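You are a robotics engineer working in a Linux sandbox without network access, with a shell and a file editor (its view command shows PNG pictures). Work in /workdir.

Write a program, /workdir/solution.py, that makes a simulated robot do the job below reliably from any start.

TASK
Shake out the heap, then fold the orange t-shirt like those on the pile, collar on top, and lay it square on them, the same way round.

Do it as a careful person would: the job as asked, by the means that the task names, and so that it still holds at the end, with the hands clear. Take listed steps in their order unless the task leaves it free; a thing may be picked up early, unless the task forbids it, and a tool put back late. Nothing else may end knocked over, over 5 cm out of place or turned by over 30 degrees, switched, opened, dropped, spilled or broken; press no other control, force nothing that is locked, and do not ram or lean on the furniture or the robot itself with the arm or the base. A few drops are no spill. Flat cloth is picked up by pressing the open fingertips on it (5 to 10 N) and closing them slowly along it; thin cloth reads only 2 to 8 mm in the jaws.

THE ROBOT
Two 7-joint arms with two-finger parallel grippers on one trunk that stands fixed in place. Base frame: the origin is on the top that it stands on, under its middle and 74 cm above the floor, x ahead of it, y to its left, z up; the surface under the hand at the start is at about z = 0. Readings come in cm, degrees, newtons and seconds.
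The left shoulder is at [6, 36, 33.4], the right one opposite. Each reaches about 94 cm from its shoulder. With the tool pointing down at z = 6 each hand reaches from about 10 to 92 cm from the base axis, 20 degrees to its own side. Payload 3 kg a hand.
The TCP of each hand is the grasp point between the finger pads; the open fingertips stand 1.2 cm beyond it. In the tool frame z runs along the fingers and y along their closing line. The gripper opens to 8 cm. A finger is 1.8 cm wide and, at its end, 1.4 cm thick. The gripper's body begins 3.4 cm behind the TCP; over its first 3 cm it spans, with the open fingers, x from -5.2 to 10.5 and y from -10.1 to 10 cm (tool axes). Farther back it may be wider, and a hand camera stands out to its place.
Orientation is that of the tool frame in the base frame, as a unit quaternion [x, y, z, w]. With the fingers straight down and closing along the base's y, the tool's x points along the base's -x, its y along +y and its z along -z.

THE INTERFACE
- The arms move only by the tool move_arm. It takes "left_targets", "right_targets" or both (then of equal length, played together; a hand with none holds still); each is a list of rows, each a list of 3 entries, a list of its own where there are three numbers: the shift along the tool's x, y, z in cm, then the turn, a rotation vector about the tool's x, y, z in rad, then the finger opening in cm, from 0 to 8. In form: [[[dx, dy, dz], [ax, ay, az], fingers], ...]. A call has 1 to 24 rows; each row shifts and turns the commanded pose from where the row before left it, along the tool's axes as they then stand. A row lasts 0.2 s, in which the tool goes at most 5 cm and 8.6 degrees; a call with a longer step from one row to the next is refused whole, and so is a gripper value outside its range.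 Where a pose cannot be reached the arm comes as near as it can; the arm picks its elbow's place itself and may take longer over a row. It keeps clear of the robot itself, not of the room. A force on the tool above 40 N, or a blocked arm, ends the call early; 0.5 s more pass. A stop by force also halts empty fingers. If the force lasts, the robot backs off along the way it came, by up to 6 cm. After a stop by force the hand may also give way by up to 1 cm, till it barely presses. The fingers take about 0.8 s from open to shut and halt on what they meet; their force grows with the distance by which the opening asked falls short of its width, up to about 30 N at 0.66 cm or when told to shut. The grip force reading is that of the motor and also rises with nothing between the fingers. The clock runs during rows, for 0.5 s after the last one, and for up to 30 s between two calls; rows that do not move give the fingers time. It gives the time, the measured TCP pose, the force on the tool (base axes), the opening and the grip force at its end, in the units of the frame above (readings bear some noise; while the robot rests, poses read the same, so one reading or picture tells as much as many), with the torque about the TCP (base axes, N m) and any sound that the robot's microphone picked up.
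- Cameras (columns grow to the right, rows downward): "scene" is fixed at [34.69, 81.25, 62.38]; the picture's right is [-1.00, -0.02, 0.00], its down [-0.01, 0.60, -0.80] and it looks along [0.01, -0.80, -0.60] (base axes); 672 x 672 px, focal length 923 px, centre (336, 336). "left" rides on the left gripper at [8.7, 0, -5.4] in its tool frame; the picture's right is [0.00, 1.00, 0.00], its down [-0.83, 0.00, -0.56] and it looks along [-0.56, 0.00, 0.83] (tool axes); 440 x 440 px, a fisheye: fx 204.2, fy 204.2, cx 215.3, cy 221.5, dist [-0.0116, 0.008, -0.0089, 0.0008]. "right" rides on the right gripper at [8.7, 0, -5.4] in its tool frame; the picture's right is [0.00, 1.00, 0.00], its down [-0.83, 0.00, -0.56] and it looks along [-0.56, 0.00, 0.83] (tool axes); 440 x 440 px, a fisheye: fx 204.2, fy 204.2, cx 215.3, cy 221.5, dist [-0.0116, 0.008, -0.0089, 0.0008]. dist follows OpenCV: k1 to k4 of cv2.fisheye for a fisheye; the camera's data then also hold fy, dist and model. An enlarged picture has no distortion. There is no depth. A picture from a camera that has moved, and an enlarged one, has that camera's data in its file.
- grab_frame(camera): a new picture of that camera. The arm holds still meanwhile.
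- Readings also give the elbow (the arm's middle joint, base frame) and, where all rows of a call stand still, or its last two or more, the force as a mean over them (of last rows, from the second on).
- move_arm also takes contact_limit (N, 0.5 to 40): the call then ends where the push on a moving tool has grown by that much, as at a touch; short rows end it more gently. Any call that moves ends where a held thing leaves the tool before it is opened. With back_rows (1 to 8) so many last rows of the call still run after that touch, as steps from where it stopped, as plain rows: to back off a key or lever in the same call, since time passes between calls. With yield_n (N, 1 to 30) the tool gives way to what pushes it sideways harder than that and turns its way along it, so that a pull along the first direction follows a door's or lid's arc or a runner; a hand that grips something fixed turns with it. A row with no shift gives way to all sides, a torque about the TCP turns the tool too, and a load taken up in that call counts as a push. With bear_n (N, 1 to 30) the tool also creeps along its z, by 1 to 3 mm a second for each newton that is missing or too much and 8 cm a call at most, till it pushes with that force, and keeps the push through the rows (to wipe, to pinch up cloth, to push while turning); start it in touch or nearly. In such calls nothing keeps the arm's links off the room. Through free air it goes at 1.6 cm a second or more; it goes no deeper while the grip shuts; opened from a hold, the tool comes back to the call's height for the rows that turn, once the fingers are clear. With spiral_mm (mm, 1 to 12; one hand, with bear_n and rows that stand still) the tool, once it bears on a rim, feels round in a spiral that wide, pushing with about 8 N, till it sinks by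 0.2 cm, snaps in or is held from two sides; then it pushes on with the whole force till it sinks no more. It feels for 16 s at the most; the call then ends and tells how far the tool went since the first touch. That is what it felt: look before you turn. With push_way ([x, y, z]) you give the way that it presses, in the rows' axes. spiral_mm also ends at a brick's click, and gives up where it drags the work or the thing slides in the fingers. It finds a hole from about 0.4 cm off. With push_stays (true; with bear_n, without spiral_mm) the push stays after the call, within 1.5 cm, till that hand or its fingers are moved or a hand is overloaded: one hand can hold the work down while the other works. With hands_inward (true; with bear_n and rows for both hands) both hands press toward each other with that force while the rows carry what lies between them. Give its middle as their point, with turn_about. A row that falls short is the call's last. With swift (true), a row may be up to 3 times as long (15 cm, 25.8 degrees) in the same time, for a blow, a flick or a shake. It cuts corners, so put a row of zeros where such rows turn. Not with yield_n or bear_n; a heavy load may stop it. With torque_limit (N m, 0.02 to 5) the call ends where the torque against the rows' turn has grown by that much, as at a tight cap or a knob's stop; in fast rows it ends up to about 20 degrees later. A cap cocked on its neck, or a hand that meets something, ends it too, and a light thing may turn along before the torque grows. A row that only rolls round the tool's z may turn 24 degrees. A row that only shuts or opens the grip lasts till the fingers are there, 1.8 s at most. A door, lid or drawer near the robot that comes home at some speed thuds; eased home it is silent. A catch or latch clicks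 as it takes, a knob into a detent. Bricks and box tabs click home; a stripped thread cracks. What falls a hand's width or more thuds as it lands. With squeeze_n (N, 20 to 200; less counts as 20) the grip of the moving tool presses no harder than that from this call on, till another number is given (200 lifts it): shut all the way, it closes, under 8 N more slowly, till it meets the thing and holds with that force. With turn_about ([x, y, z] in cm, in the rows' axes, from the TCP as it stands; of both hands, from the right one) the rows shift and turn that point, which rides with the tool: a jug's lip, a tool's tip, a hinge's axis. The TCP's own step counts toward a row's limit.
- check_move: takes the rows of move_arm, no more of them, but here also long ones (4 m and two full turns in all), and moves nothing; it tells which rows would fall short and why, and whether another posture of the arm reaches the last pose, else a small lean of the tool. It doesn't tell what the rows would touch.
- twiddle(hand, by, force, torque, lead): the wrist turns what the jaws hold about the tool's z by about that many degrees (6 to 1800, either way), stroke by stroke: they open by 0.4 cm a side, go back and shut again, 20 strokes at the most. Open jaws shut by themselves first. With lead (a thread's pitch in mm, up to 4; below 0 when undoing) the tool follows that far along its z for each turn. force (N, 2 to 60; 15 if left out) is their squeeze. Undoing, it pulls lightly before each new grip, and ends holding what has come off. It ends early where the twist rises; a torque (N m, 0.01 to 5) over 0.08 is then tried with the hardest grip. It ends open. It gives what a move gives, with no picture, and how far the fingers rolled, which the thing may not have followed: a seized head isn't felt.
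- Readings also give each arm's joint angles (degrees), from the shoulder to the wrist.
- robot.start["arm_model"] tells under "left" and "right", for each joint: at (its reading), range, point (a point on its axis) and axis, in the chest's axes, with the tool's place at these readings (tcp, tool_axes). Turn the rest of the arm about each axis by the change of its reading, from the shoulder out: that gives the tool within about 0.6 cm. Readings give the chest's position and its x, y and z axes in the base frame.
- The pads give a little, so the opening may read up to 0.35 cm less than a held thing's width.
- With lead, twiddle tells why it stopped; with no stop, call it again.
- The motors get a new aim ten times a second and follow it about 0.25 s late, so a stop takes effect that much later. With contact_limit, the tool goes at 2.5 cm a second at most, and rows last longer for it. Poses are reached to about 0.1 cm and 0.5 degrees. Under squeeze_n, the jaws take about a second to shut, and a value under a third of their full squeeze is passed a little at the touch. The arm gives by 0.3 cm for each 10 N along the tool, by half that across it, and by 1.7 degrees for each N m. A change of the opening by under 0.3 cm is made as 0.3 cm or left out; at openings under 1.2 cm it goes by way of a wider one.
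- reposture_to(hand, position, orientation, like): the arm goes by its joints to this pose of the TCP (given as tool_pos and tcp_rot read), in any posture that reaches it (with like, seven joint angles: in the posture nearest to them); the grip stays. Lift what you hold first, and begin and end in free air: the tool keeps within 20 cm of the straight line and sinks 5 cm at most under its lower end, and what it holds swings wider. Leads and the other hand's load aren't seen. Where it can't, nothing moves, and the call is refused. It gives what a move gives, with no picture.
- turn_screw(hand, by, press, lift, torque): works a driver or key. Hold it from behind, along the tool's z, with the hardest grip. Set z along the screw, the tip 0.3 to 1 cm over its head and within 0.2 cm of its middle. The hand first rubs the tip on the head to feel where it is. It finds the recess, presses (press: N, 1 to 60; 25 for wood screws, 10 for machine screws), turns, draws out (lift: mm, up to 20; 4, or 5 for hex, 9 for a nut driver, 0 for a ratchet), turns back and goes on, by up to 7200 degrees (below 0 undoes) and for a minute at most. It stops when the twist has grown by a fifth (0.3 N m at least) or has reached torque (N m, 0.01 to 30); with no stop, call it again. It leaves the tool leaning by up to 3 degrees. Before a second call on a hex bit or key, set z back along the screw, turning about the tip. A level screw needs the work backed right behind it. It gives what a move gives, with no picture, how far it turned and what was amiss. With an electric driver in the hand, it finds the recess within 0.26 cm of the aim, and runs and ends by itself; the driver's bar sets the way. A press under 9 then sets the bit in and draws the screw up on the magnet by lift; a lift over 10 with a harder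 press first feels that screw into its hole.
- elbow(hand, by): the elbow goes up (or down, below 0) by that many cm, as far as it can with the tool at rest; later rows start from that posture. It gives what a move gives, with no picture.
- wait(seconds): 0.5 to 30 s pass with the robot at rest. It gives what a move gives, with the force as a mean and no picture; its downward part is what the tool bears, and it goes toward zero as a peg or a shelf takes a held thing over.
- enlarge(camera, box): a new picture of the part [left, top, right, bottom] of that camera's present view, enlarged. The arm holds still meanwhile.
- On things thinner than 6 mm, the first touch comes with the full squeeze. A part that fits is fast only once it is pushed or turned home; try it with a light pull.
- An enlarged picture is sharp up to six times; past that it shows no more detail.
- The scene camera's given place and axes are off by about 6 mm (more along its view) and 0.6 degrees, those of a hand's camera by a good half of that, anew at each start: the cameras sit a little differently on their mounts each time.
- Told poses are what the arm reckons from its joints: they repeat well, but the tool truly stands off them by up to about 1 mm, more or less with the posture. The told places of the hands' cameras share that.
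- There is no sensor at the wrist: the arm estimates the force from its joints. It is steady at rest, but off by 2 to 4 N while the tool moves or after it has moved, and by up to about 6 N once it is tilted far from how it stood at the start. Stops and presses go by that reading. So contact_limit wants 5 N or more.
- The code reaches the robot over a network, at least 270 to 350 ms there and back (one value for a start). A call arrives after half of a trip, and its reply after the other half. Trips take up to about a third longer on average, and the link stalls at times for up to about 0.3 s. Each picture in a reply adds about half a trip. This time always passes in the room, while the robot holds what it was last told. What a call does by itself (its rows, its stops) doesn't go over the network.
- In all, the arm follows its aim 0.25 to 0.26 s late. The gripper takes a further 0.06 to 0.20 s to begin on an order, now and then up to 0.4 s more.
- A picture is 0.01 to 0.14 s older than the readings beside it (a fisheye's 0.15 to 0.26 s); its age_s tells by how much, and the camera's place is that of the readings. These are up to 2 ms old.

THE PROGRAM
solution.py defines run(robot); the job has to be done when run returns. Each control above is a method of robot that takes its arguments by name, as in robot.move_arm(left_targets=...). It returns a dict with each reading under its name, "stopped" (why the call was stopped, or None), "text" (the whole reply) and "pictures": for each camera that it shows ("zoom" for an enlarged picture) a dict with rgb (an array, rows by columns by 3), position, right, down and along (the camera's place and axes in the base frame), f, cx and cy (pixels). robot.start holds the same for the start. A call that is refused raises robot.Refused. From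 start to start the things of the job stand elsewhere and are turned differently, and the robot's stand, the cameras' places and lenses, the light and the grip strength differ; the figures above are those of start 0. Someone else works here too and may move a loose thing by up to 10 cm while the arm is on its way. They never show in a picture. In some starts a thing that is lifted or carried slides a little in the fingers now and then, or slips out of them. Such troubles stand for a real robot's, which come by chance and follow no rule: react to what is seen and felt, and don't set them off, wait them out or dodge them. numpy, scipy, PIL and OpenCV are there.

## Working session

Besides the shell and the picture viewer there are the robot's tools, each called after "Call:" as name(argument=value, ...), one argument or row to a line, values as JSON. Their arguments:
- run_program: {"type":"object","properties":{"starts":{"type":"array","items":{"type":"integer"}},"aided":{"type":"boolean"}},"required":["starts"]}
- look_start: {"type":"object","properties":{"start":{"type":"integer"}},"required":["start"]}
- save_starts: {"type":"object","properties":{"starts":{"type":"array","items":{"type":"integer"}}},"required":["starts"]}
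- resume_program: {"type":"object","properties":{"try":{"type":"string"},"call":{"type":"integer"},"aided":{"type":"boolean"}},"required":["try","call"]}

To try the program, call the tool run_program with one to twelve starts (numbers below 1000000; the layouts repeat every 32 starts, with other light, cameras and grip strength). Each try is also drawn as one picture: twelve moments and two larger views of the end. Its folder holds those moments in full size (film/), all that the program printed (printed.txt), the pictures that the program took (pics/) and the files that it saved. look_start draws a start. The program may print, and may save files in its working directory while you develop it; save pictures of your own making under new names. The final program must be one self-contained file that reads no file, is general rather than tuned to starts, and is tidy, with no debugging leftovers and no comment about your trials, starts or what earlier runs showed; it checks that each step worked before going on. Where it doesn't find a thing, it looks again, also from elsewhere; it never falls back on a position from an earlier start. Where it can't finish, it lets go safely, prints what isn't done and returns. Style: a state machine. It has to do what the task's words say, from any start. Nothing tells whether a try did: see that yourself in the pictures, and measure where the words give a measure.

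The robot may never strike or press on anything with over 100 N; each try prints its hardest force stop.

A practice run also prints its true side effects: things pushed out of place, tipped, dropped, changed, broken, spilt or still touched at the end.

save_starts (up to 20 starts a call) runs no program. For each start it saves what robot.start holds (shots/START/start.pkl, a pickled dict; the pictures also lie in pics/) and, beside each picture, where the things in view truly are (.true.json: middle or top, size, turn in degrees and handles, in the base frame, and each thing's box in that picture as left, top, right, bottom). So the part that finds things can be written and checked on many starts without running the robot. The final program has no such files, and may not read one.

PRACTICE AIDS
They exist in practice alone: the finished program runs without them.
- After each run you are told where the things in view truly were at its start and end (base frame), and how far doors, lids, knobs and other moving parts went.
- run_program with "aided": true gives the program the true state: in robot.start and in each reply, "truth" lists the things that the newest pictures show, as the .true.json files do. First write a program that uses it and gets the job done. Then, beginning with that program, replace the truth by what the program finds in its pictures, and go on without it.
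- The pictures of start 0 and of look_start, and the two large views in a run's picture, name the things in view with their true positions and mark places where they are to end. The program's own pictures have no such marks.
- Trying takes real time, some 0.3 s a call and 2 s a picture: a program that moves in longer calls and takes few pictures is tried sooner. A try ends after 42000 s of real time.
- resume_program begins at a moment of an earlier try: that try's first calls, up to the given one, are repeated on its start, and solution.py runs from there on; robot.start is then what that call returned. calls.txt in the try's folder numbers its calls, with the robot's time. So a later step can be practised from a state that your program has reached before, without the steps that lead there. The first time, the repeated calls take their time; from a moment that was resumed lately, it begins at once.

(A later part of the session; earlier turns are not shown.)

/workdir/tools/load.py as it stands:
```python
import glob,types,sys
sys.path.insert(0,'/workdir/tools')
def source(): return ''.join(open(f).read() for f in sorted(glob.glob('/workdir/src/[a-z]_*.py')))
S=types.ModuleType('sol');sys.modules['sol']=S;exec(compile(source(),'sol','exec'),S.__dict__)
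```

```bash
cd /workdir; cat tools/seq.py; cat tools/piles.txt
```

```text
# seq.py RUNDIR [from to] s= per= : every zoom picture of a final-build try, from above
import sys,glob,json,numpy as np,cv2
sys.path.insert(0,'/workdir/tools')
from geo import top
opt=dict(a.split('=') for a in sys.argv[1:] if '=' in a); s=float(opt.get('s',5)); per=int(opt.get('per',5))
args=[a for a in sys.argv[1:] if '=' not in a]
def load(f):
    p={k:(np.array(v) if isinstance(v,list) and k!='dist' else v) for k,v in json.load(open(f[:-3]+'json')).items()}
    p['rgb']=cv2.imread(f)[...,::-1].copy(); return p
if __name__=='__main__':
    ims=[]; lo,hi=(int(args[1]),int(args[2])) if args[1:] else (0,999)
    for f in sorted(glob.glob(f'/workdir/runs/{args[0]}/pics/*_zoom.png')):
        n=int(f.split('/')[-1][:3])
        if not lo<=n<=hi: continue
        p=load(f); ray=p['along']+p['right']*(p['rgb'].shape[1]/2-p['cx'])/p['f']+p['down']*(p['rgb'].shape[0]/2-p['cy'])/p['f']
        c=p['position']+ray*(1-p['position'][2])/ray[2]; h=float(opt.get('h',28))
        im=top(p,1.0,c[0]-h,c[0]+h,c[1]-h,c[1]+h,s)[:int(2*h*s)-1,:int(2*h*s)-1].copy()
        cv2.putText(im,f'{n} ({c[0]:.0f},{c[1]:.0f})',(3,16),0,.55,(255,255,0),2); ims.append(im)
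    while len(ims)>per and len(ims)%per: ims.append(0*ims[0])
    out=np.vstack([np.hstack(ims[i:i+per]) for i in range(0,len(ims),per)])
    cv2.imwrite('/workdir/viz/a.png',out[...,::-1]);print(out.shape)
12 46.9 -46.6 -83
13 38.0 -35.0 -82
14 41.0 -29.4 -122
15 38.7 -40.7 -62
16 49.1 -26.2 -106
17 36.6 -43.4 -119
18 32.9 -31.0 -81
19 45.7 -39.9 -81
20 36.0 -43.6 -81
21 32.8 -34.4 -75
22 55.2 -39.3 -83
23 39.6 -39.3 -100
24 39.1 -37.8 -122
25 35.7 -36.9 -70
26 34.7 -42.3 -109
27 38.0 -46.7 -87
28 47.0 -35.8 -108
29 33.2 -42.5 -99
31 41.6 -35.0 -71
0 34.3 -35.7 -80
1 31.7 -38.0 -92
2 39.4 -37.8 -66
3 52.4 -36.4 -102
4 42.1 -37.2 -100
5 37.4 -44.1 -99
6 35.5 -45.3 -78
7 42.3 -34.1 -104
8 30.9 -36.0 -71
9 30.8 -42.1 -70
10 33.1 -36.6 -71
11 28.6 -42.2 -117
```

```bash
cd /workdir && python3 tools/fin2.py 032 | cut -c1-170; python3 tools/fin2.py 033 568 569 570 571 572 573 575 576 577 578 579| cut -c1-170; python3 tools/fin2.py 034 580 581 582 583 584 585 586 588 589 590 591 | cut -c1-170
```

```text
556 beyond pile box (collar,fold,left,right) [-0.1 -1.9 -0.6 -0.3] LxW 20.9 17.9 box 20.4 16.3 off [ 0.9 -0.7] turn 3.4 out 1.0 collar False
557 beyond pile box (collar,fold,left,right) [ 0.3 -1.3 -0.3  0.2] LxW 22.0 18.8 box 21.7 17.5 off [ 0.9 -0.2] turn 1.2 out 0.8 collar 1.4
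558 beyond pile box (collar,fold,left,right) [-1.4  0.7 -0.5  0.4] LxW 22.2 18.8 box 21.6 17.9 off [-0.9 -0.5] turn 1.8 out 0.6 collar -0.5
559 beyond pile box (collar,fold,left,right) [-0.6  0.7  0.7 -0.7] LxW 23.0 18.9 box 22.8 17.2 off [-0.5  1.2] turn 4.8 out 0.7 collar -0.7
560 beyond pile box (collar,fold,left,right) [-0.8  1.7 -0.2  0.8] LxW 23.8 19.5 box 22.9 18.2 off [-1.1 -0.9] turn -4.1 out 0.5 collar -0.5
561 beyond pile box (collar,fold,left,right) [ 0.5 -2.4 -2.5  0.3] LxW 21.0 16.7 box 20.8 15.8 off [ 1.5 -1.3] turn -0.4 out 0.5 collar False
562 beyond pile box (collar,fold,left,right) [-0.6 -0.6  0.1 -0.4] LxW 21.8 18.6 box 21.5 17.2 off [-0.0  0.3] turn 2.8 out 0.6 collar -0.6
563 beyond pile box (collar,fold,left,right) [ 0.6 -1.7 -0.4  0.7] LxW 21.8 19.1 box 21.5 17.3 off [ 1.2 -0.7] turn -0.8 out 1.1 collar False
564 beyond pile box (collar,fold,left,right) [-0.1 -0.5 -0.3  0.6] LxW 22.3 19.2 box 21.9 17.5 off [ 0.3 -0.8] turn 1.9 out 0.9 collar False
565 beyond pile box (collar,fold,left,right) [-0.4 -1.6  0.1  0.3] LxW 20.9 19.3 box 20.7 17.4 off [ 0.7  0.3] turn -0.3 out 1.3 collar 0.1
566 beyond pile box (collar,fold,left,right) [-0.2 -1.3 -0.3 -0.8] LxW 21.5 17.8 box 21.3 17.1 off [ 0.7  0.2] turn -1.1 out 0.4 collar False
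567 beyond pile box (collar,fold,left,right) [ 0.0 -0.5 -0.3 -1.2] LxW 22.4 17.4 box 22.0 16.7 off [ 0.4  0.5] turn 1.8 out 0.3 collar False
568 beyond pile box (collar,fold,left,right) [-1.3 -0.3  0.1  0.4] LxW 21.3 19.4 box 21.0 18.0 off [-0.4 -0.2] turn 0.1 out 0.8 collar 1.0
569 beyond pile box (collar,fold,left,right) [-0.1 -0.8 -0.3  0.1] LxW 22.0 18.6 box 21.6 17.5 off [ 0.4 -0.2] turn 2.0 out 0.7 collar 1.4
570 beyond pile box (collar,fold,left,right) [-1.0 -0.4 -1.0 -0.6] LxW 21.5 17.3 box 21.2 16.2 off [-0.2  0.1] turn 1.2 out 0.7 collar 0.8
571 beyond pile box (collar,fold,left,right) [ 0.2 -0.2 -0.5  0.0] LxW 22.9 18.4 box 22.8 17.3 off [ 0.3 -0.5] turn 3.8 out 0.5 collar -0.4
572 beyond pile box (collar,fold,left,right) [-1.7  0.2  0.1 -1.1] LxW 21.4 17.9 box 21.5 16.7 off [-0.8  0.6] turn -1.3 out 0.8 collar 0.0
573 beyond pile box (collar,fold,left,right) [ 0.7 -0.3 -0.8 -0.2] LxW 23.2 17.9 box 22.3 16.7 off [ 0.7 -0.1] turn 5.1 out 1.0 collar -0.4
575 beyond pile box (collar,fold,left,right) [ 0.2 -0.7 -0.7  0.3] LxW 22.4 18.6 box 22.2 17.4 off [ 0.4 -0.7] turn 3.6 out 0.5 collar False
576 beyond pile box (collar,fold,left,right) [-0.3 -1.3 -0.8  0.2] LxW 21.3 18.3 box 21.1 17.2 off [ 0.8 -0.3] turn -1.7 out 0.6 collar 1.1
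577 beyond pile box (collar,fold,left,right) [ 0.6 -2.2 -0.7  0.8] LxW 21.3 19.1 box 20.5 17.5 off [ 1.3 -0.4] turn -6.5 out 1.1 collar -0.6
578 beyond pile box (collar,fold,left,right) [-1.3  0.1  0.5  0.1] LxW 21.8 19.5 box 21.1 17.7 off [-0.6  0.4] turn 3.9 out 0.6 collar False
579 beyond pile box (collar,fold,left,right) [ 0.4 -1.4 -0.7  0.2] LxW 21.9 18.5 box 21.5 17.5 off [ 1.2 -0.6] turn 1.5 out 0.5 collar False
580 beyond pile box (collar,fold,left,right) [-0.3 -0.8 -1.1  0.0] LxW 21.8 17.8 box 21.6 16.9 off [ 0.3 -0.4] turn -2.1 out 0.5 collar -0.6
581 beyond pile box (collar,fold,left,right) [-0.2 -1.4 -0.1 -0.2] LxW 21.3 18.6 box 21.0 17.9 off [ 0.6  0.0] turn 0.9 out 0.4 collar False
582 beyond pile box (collar,fold,left,right) [-0.7 -0.6 -1.5  0.9] LxW 21.6 18.3 box 21.4 17.7 off [-0.0 -1.1] turn -0.4 out 0.3 collar -0.4
583 beyond pile box (collar,fold,left,right) [ 0.6 -1.1  0.3 -0.3] LxW 22.5 18.8 box 21.1 17.3 off [ 1.0  0.0] turn 7.5 out 0.7 collar False
584 beyond pile box (collar,fold,left,right) [-1.0  1.1  1.1  0.2] LxW 23.0 20.2 box 22.6 18.1 off [-1.3  1.1] turn 6.5 out 0.7 collar 1.3
585 beyond pile box (collar,fold,left,right) [ 0.1 -0.7  0.8 -0.9] LxW 22.3 18.7 box 21.2 16.5 off [ 0.5  0.9] turn 9.8 out 0.4 collar 1.2
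586 beyond pile box (collar,fold,left,right) [ 0.0 -1.5  1.5 -0.9] LxW 21.4 19.5 box 21.0 18.1 off [ 0.8  1.2] turn 2.1 out 0.7 collar False
588 beyond pile box (collar,fold,left,right) [ 0.2 -0.0 -0.0  0.6] LxW 23.1 19.5 box 22.8 18.1 off [ 0.0 -0.2] turn -2.2 out 0.7 collar 0.0
589 beyond pile box (collar,fold,left,right) [-0.3  1.3 -0.6  0.7] LxW 23.9 19.0 box 23.4 18.2 off [-0.7 -0.9] turn -1.8 out 0.7 collar False
590 beyond pile box (collar,fold,left,right) [-1.7  0.0  0.4 -1.3] LxW 21.2 18.0 box 20.9 16.7 off [-0.7  0.7] turn 0.3 out 0.8 collar False
591 beyond pile box (collar,fold,left,right) [-0.4 -0.7 -0.0 -0.7] LxW 21.8 18.2 box 21.5 16.8 off [ 0.3  0.6] turn 3.4 out 0.4 collar -0.1
```

View /workdir/viz/a.png

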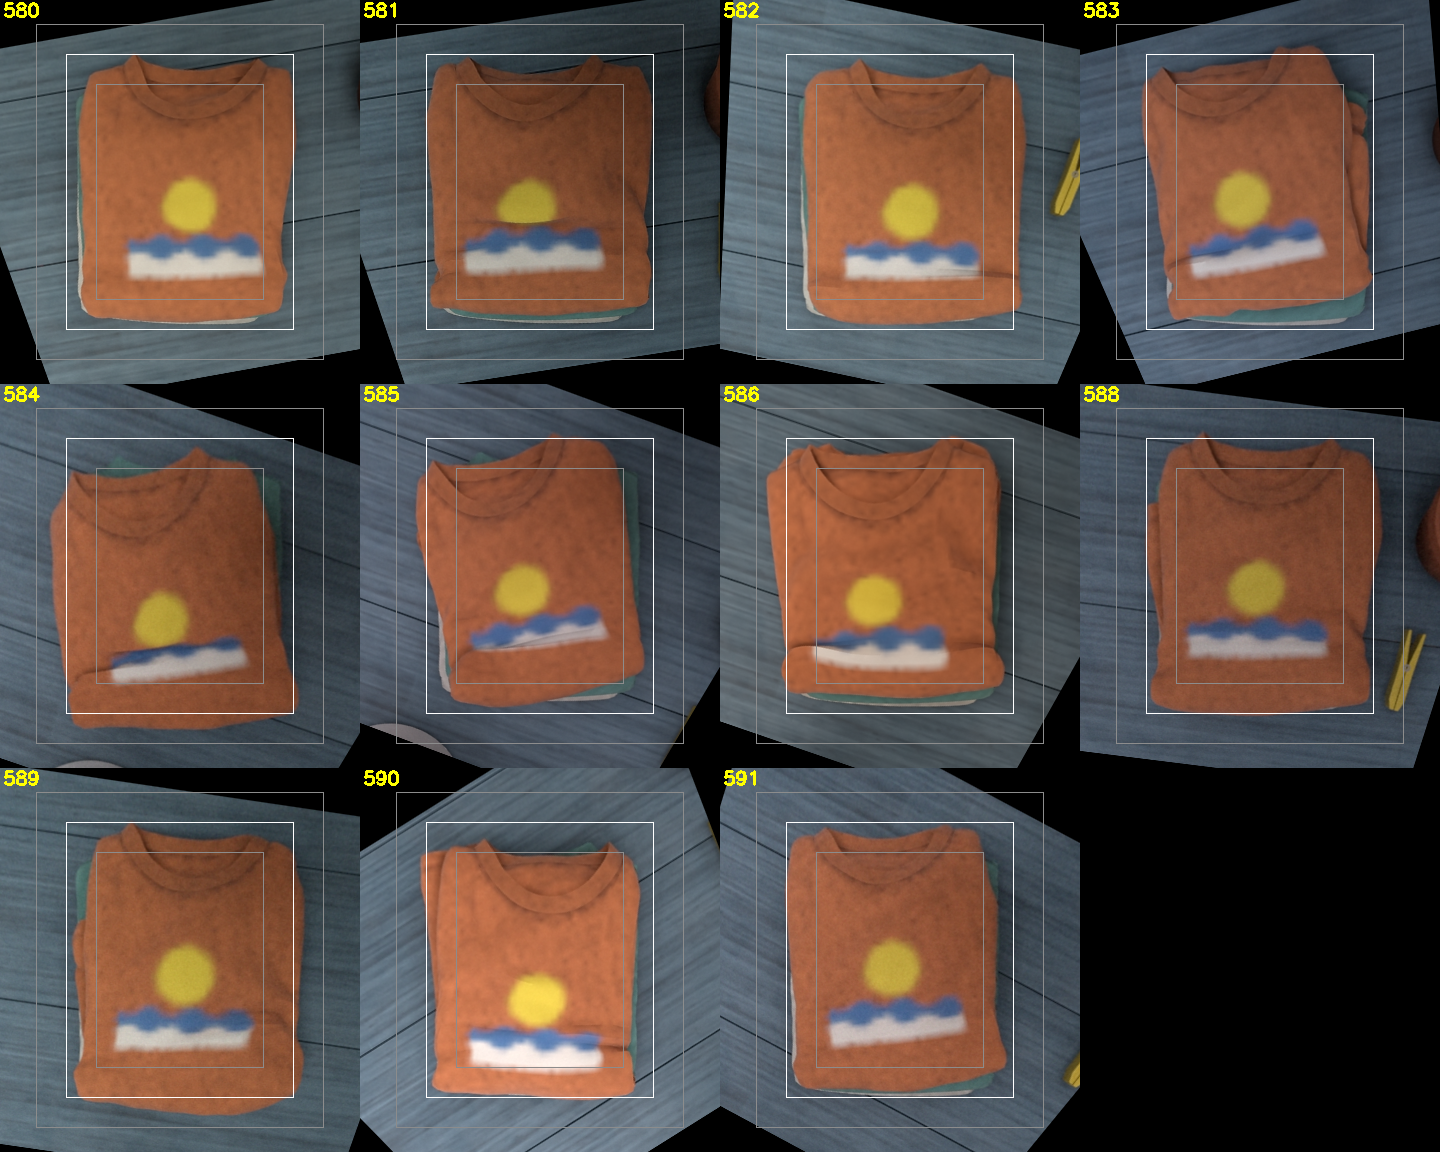

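```bash
cd /workdir && cat runs/030_start521/notes.txt | cut -c1-200 | tail -12; tail -22 runs/030_start521/log.txt | cut -c1-420; cat tools/hooks.py | head -120
```

```text
   over [array([], dtype=float64), array([], dtype=float64)]
   open 0.39 top 4.5 neck [11.3, 2.1, 0.2]
== fold_hem call 126 t 268.7 real 3981
== inspect_packet call 133 t 288.1 real 4428
   packet Box(centre=([20.6,  1.1]), forward=([-1.,  0.]), length=(20.85), width=(17.81))
   excess 0.2 off [ 7.  44.1] turn 155.8 pile 21.1 17.2 sun False
   open 0.26 top 4.0 neck [11.3, 2.1, 0.2]
== stack call 145 t 308.2 real 4494
== check call 153 t 337.2 real 5094
   packet Box(centre=([ 28.8, -41.7]), forward=([0.9, 0.5]), length=(21.92), width=(18.23))
   excess 0.4 off [-1.1  1.3] turn 8.7 pile 21.1 17.2 sun [-13.2   1.4]
   open 0.27 top 9.0 neck [36.6, -35.2, 4.3]
132 fold_hem move_arm t=286.7 n=7 L(17.6,10.1,7.8) g4.03 F(-1.1,-0.9,0.5) J(58,0,-5,168,78,40,-114) R(16.9,-6.6,7.6) g4.03 F(0.7,0.6,-1.4) J(27,4,29,164,87,40,66)  
133 fold_hem move_arm t=288.1 n=3 L(17.7,10.2,13.8) g4.03 F(-2.4,-0.3,0.3) J(51,-7,-10,165,57,60,-99) R(17.0,-6.6,13.8) g4.03 F(-0.4,1.7,-1.9) J(24,-8,26,165,71,58,82)  
134 inspect_packet reposture_to t=291.6 n=0 L(17.7,10.1,13.7) g4.03 F(-2.5,-0.1,0.1) J(51,-7,-10,165,57,60,-99) R(17.0,-6.6,13.8) g4.03 F(-1.4,0.5,-2.2) J(109,-16,-62,167,60,43,89)  
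135 inspect_packet move_arm t=293.4 n=4 L(19.4,11.0,16.0) g4.33 F(-1.1,0.3,-0.6) J(54,-14,-7,164,32,57,-62) R(18.5,-9.8,15.8) g4.33 F(-1.3,2.5,-2.4) J(93,-22,-53,167,34,48,101)  
136 inspect_packet reposture_to t=294.8 n=0 L(19.3,11.0,16.0) g4.33 F(-1.2,0.1,-0.4) J(54,-14,-7,164,32,57,-62) R(18.6,-9.8,15.9) g4.33 F(-1.0,1.4,-1.8) J(83,-17,-41,166,40,52,97)  
137 inspect_packet move_arm t=296.4 n=4 L(22.6,12.8,20.4) g5.13 F(-1.2,0.1,-0.2) J(47,-24,-2,163,19,61,-34) R(21.8,-16.4,20.3) g5.13 F(-0.6,1.3,-2.6) J(68,-28,-39,164,14,67,96)  
138 inspect_packet elbow t=297.8 n=0 L(22.6,12.8,20.4) g5.13 F(-1.5,-0.2,-0.2) J(47,-24,-2,163,19,61,-35) R(21.7,-16.3,20.3) g5.13 F(-1.4,-1.0,-2.2) J(57,-25,-27,164,20,69,90)  
139 inspect_packet move_arm t=299.4 n=4 L(26.0,14.6,24.8) g5.81 F(-1.8,-0.5,-1.0) J(40,-33,2,162,12,63,-16) R(25.0,-22.8,24.8) g5.81 F(-1.2,0.0,-1.5) J(49,-37,-25,163,1,78,83)  
140 inspect_packet move_arm t=302.7 n=12 L(36.1,20.0,38.0) g8.02 F(-1.2,0.1,-0.1) J(21,-33,4,142,6,80,22) R(34.7,-42.2,38.1) g8.02 F(0.3,-0.8,-2.9) J(47,-55,-42,142,-28,100,23)  
141 inspect_packet reposture_to t=304.8 n=0 L(36.1,19.9,38.0) g8.02 F(-1.3,0.3,-0.2) J(21,-33,4,142,6,80,22) R(34.7,-42.1,38.2) g8.02 F(1.3,-0.5,0.7) J(9,-39,-15,144,-10,90,-0)  
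143 inspect_packet move_arm t=308.2 n=6 L(34.0,1.6,37.9) g8.02 F(-0.4,-0.7,-0.2) J(27,-16,19,127,13,76,41) R(35.9,-27.4,37.9) g8.02 F(0.0,-1.0,0.7) J(16,-38,-2,146,2,82,15)  
146 stack move_arm t=316.0 n=17 L(29.5,7.3,13.1) g6.0 F(-0.4,-1.4,1.3) J(48,-4,-1,160,53,31,-94) R(28.8,-5.9,12.9) g5.89 F(-0.6,0.3,0.3) J(28,-3,19,159,73,34,74)  
147 stack move_arm t=318.1 n=6 L(30.3,8.6,4.1) g6.0 F(-1.9,-0.3,1.4) J(46,15,-1,153,82,28,-126) R(29.4,-7.6,4.0) g5.89 F(-1.0,-0.5,2.2) J(26,16,18,154,104,28,35)  
148 stack move_arm t=320.3 n=7 L(29.9,7.9,2.4) g5.93 F(-1.0,5.2,11.8) J(46,18,1,151,88,26,-130) R(29.0,-6.5,2.3) g5.89 F(-1.6,-1.2,4.8) J(27,20,18,151,108,27,30)  
149 stack move_arm t=322.8 n=8 L(26.9,7.6,2.3) g1.06 F(0.1,0.5,5.6) J(48,18,3,153,93,26,-132) R(26.3,-5.7,2.1) g0.8 F(-0.9,0.5,1.7) J(30,20,20,152,115,26,26)  
150 stack move_arm t=328.5 n=23 L(41.1,-30.7,27.5) g0.95 F(1.4,-1.9,-1.0) J(46,31,18,92,-6,39,-4) R(46.0,-43.7,27.3) g0.76 F(-4.6,-0.4,2.5) J(0,-23,-22,155,39,45,20)  
151 stack move_arm t=333.0 n=14 L(23.1,-38.0,8.7) g0.91 F(0.0,-1.2,0.4) J(41,61,40,84,7,33,-12) R(28.4,-50.7,8.8) g0.76 F(1.5,1.6,-1.1) J(-11,-1,-23,163,1,43,33)  
152 stack move_arm t=335.9 n=7 L(22.6,-37.3,12.2) g3.53 F(-1.2,0.2,0.9) J(40,55,41,88,10,34,-12) R(27.1,-52.9,12.8) g3.53 F(-0.6,1.1,-0.3) J(-14,-10,-25,162,-6,52,35)  
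153 stack move_arm t=337.2 n=2 L(22.5,-37.2,18.2) g3.53 F(-2.0,-1.1,0.7) J(36,52,45,88,12,41,-12) R(27.1,-52.9,18.9) g3.53 F(0.0,-0.7,-0.4) J(-16,-21,-23,160,-9,64,38)  
154 check elbow t=338.7 n=0 L(22.6,-37.3,18.3) g3.53 F(-1.6,-0.5,1.0) J(49,46,28,86,32,46,-22) R(27.1,-52.9,18.8) g3.53 F(-1.0,-1.2,-1.2) J(-16,-21,-23,160,-9,64,38)  
155 check move_arm t=341.3 n=4 L(24.0,-31.2,20.3) g4.1 F(-1.8,-0.5,-0.2) J(52,35,20,94,23,54,-6) R(27.9,-51.8,20.9) g4.14 F(0.9,0.8,-1.0) J(-14,-27,-20,162,-14,66,39)  
156 check move_arm t=345.9 n=15 L(36.0,19.9,38.0) g8.02 F(-0.7,-0.2,-1.5) J(33,-33,-6,142,1,80,27) R(34.4,-42.5,38.0) g8.02 F(-0.5,0.4,0.7) J(8,-44,-16,148,-11,86,0)  


# ======== dev hooks
import pickle, os, re, sys, time, copy
np.set_printoptions(precision=1, suppress=True, linewidth=200)
CFG = __CFG__
START = int(re.search(r'start(\d+)', os.getcwd()).group(1))
class Spy:
    def __init__(s, robot, n):
        s.r = robot; s.start = robot.start; s.Refused = robot.Refused; s.n = n; s.pics = []; s.tag = ''; s.t = 0; s.truth = None
    def __getattr__(s, name):
        def call(**kw):
            s.n += 1
            r = getattr(s.r, name)(**kw)
            s.t = r.get('time_s', s.t)
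            for k, p in r.get('pictures', {}).items():
                s.truth = r.get('truth'); s.pics.append(dict(p, tag=s.tag, truth=s.truth, call=s.n, cam=kw.get('camera'), zoom=k == 'zoom'))
            if 'left_tool_pos' in r:
                extra = [k for k in r if 'short' in k or 'reach' in k or 'clear' in k or 'sound' in k or 'heard' in k]
                f = lambda v: ','.join('%.1f' % x for x in v)
                A = getattr(s, 'arms', None)
                open('log.txt', 'a').write(f"{s.n} {s.tag} {name} t={s.t} n={len(kw.get('left_targets') or kw.get('right_targets') or [])} " + ' '.join(
                    f"{h[0].upper()}({f(r[h+'_tool_pos'])}) g{r[h+'_finger_gap']} F({f(r[h+'_contact_force'])}) J({','.join('%.0f'%x for x in r[h+'_joint angles'])})" for h in HANDS)
                    + f" {r['stopped'] or ''} {[(k, r[k]) for k in extra] or ''}\n")
            return r
        return call
def say(*a):
    open('notes.txt', 'a').write(' '.join(str(x) for x in a) + '\n')
def shirt_truth(spy):
    for t in spy.truth or []:
        if t['name'].startswith('orange'): return t
class Stop(Exception): pass
def run(robot):
    res = CFG.get('resume')
    if res:
        d = pickle.load(open(f'/workdir/runs/{res[0]}/state{res[1]}.pkl', 'rb'))
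        spy = Spy(robot, res[1]); now = robot.start; spy.start = d.pop('start'); job = Job(spy)
        first = d.pop('state'); job.arms.readings = d.pop('readings'); job.arms.aims = d.pop('aims'); job.room.__dict__.update(d.pop('room')); job.__dict__.update(thaw(d))
        job.room.pile = thaw(job.room.pile); job.arms.aims = thaw(job.arms.aims); first = CFG.get('first', first)
    else:
        spy = Spy(robot, 0); job = Job(spy); first = None
    t0 = time.time(); trail = []
    def wrap(name):
        inner = getattr(job, name)
        def state():
            spy.tag = name
            d = {k: freeze(v) for k, v in job.__dict__.items() if k not in ('arms', 'room') and not callable(v)}
            d.update(start=spy.start, state=name, readings=job.arms.readings, aims=freeze(job.arms.aims), room=freeze(job.room.__dict__))
            pickle.dump(d, open(f'state{spy.n}.pkl', 'wb'))
            trail.append(f'{name}@{spy.n}')
            say('==', name, 'call', spy.n, 't', spy.t, 'real %.0f' % (time.time() - t0))
            if name in CFG.get('stop', ()) or sum(t.startswith(name + '@') for t in trail) > CFG.get('limit', {}).get(name, 99) or time.time() - t0 > CFG.get('real', 1e9): raise Stop
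            try: return inner()
            except Trouble as e: say('   TROUBLE', e); raise
            finally:
                pickle.dump(spy.pics, open('pics.pkl', 'wb'))
                for k in ('ends', 'hem', 'spread', 'packet'):
                    if getattr(job, k, None) is not None and repr(getattr(job, k)) != seen.get(k): seen[k] = repr(getattr(job, k)); say('  ', k, re.sub(r'(\.\d\d)\d+', r'\1', seen[k]).replace('array', '').replace('np.float64', ''))
                t = shirt_truth(spy)
                if name == 'inspect_sides': say('   over', [np.array(job.overhangs(h)).ravel() for h in HANDS])
                if name in ('inspect_packet', 'check') and job.packet: say('   excess %.1f' % job.packet.excess(job.shirt.outline), 'off', job.room.pile.local(job.packet.centre), 'turn %.1f' % (bearing(job.packet.forward) - bearing(job.room.pile.forward)), 'pile %.1f %.1f' % (job.room.pile.length, job.room.pile.width), 'sun', (lambda p: p is not None and job.packet.local(p) - [job.packet.length / 2, 0])(find_sun(job.shirt)))
                if t and name in job.LOOKING_STATES: say('   open', t['lies_open'], 'top', t['top_z'], 'neck', t.get('neck'))
        setattr(job, name, state)
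    seen = {}
    for name in STATES: wrap(name)
    if 'setup' in globals(): setup(job, spy)
    try: job.run(first) if first else job.run()
    except Stop: pass
    print(' '.join(trail), 't', spy.t, 'real %.0f' % (time.time() - t0))
def freeze(v):
    if isinstance(v, dict): return {k: freeze(x) for k, x in v.items()}
    if type(v).__name__ == 'PlanView': return ('obj', 'PlanView', dict(origin=v.origin))
    if type(v).__name__ == 'Shape': return ('obj', 'Shape', freeze({k: (x.astype('f4') if k == 'depths' else x) for k, x in v.__dict__.items() if k not in ('mask',)}))
    if type(v).__name__ in ( 'Box', 'Aim', 'Hem', 'Spread'): return ('obj', type(v).__name__, freeze(v.__dict__))
    if isinstance(v, list): return [freeze(x) for x in v]
    return v
def thaw(v):
    if isinstance(v, dict): return {k: thaw(x) for k, x in v.items()}
    if isinstance(v, list): return [thaw(x) for x in v]
    if isinstance(v, tuple) and len(v) == 3 and isinstance(v[0], str) and v[0] == 'obj':
        o = object.__new__(globals()[v[1]]); o.__dict__.update(thaw(v[2])); return o
    return v
STATES = ['survey', 'inspect', 'hang', 'shake_open', 'spread_out', 'inspect_sides', 'fold_side', 'draw_in', 'fold_hem', 'inspect_packet', 'stack', 'check', 'recover', 'give_up']
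```

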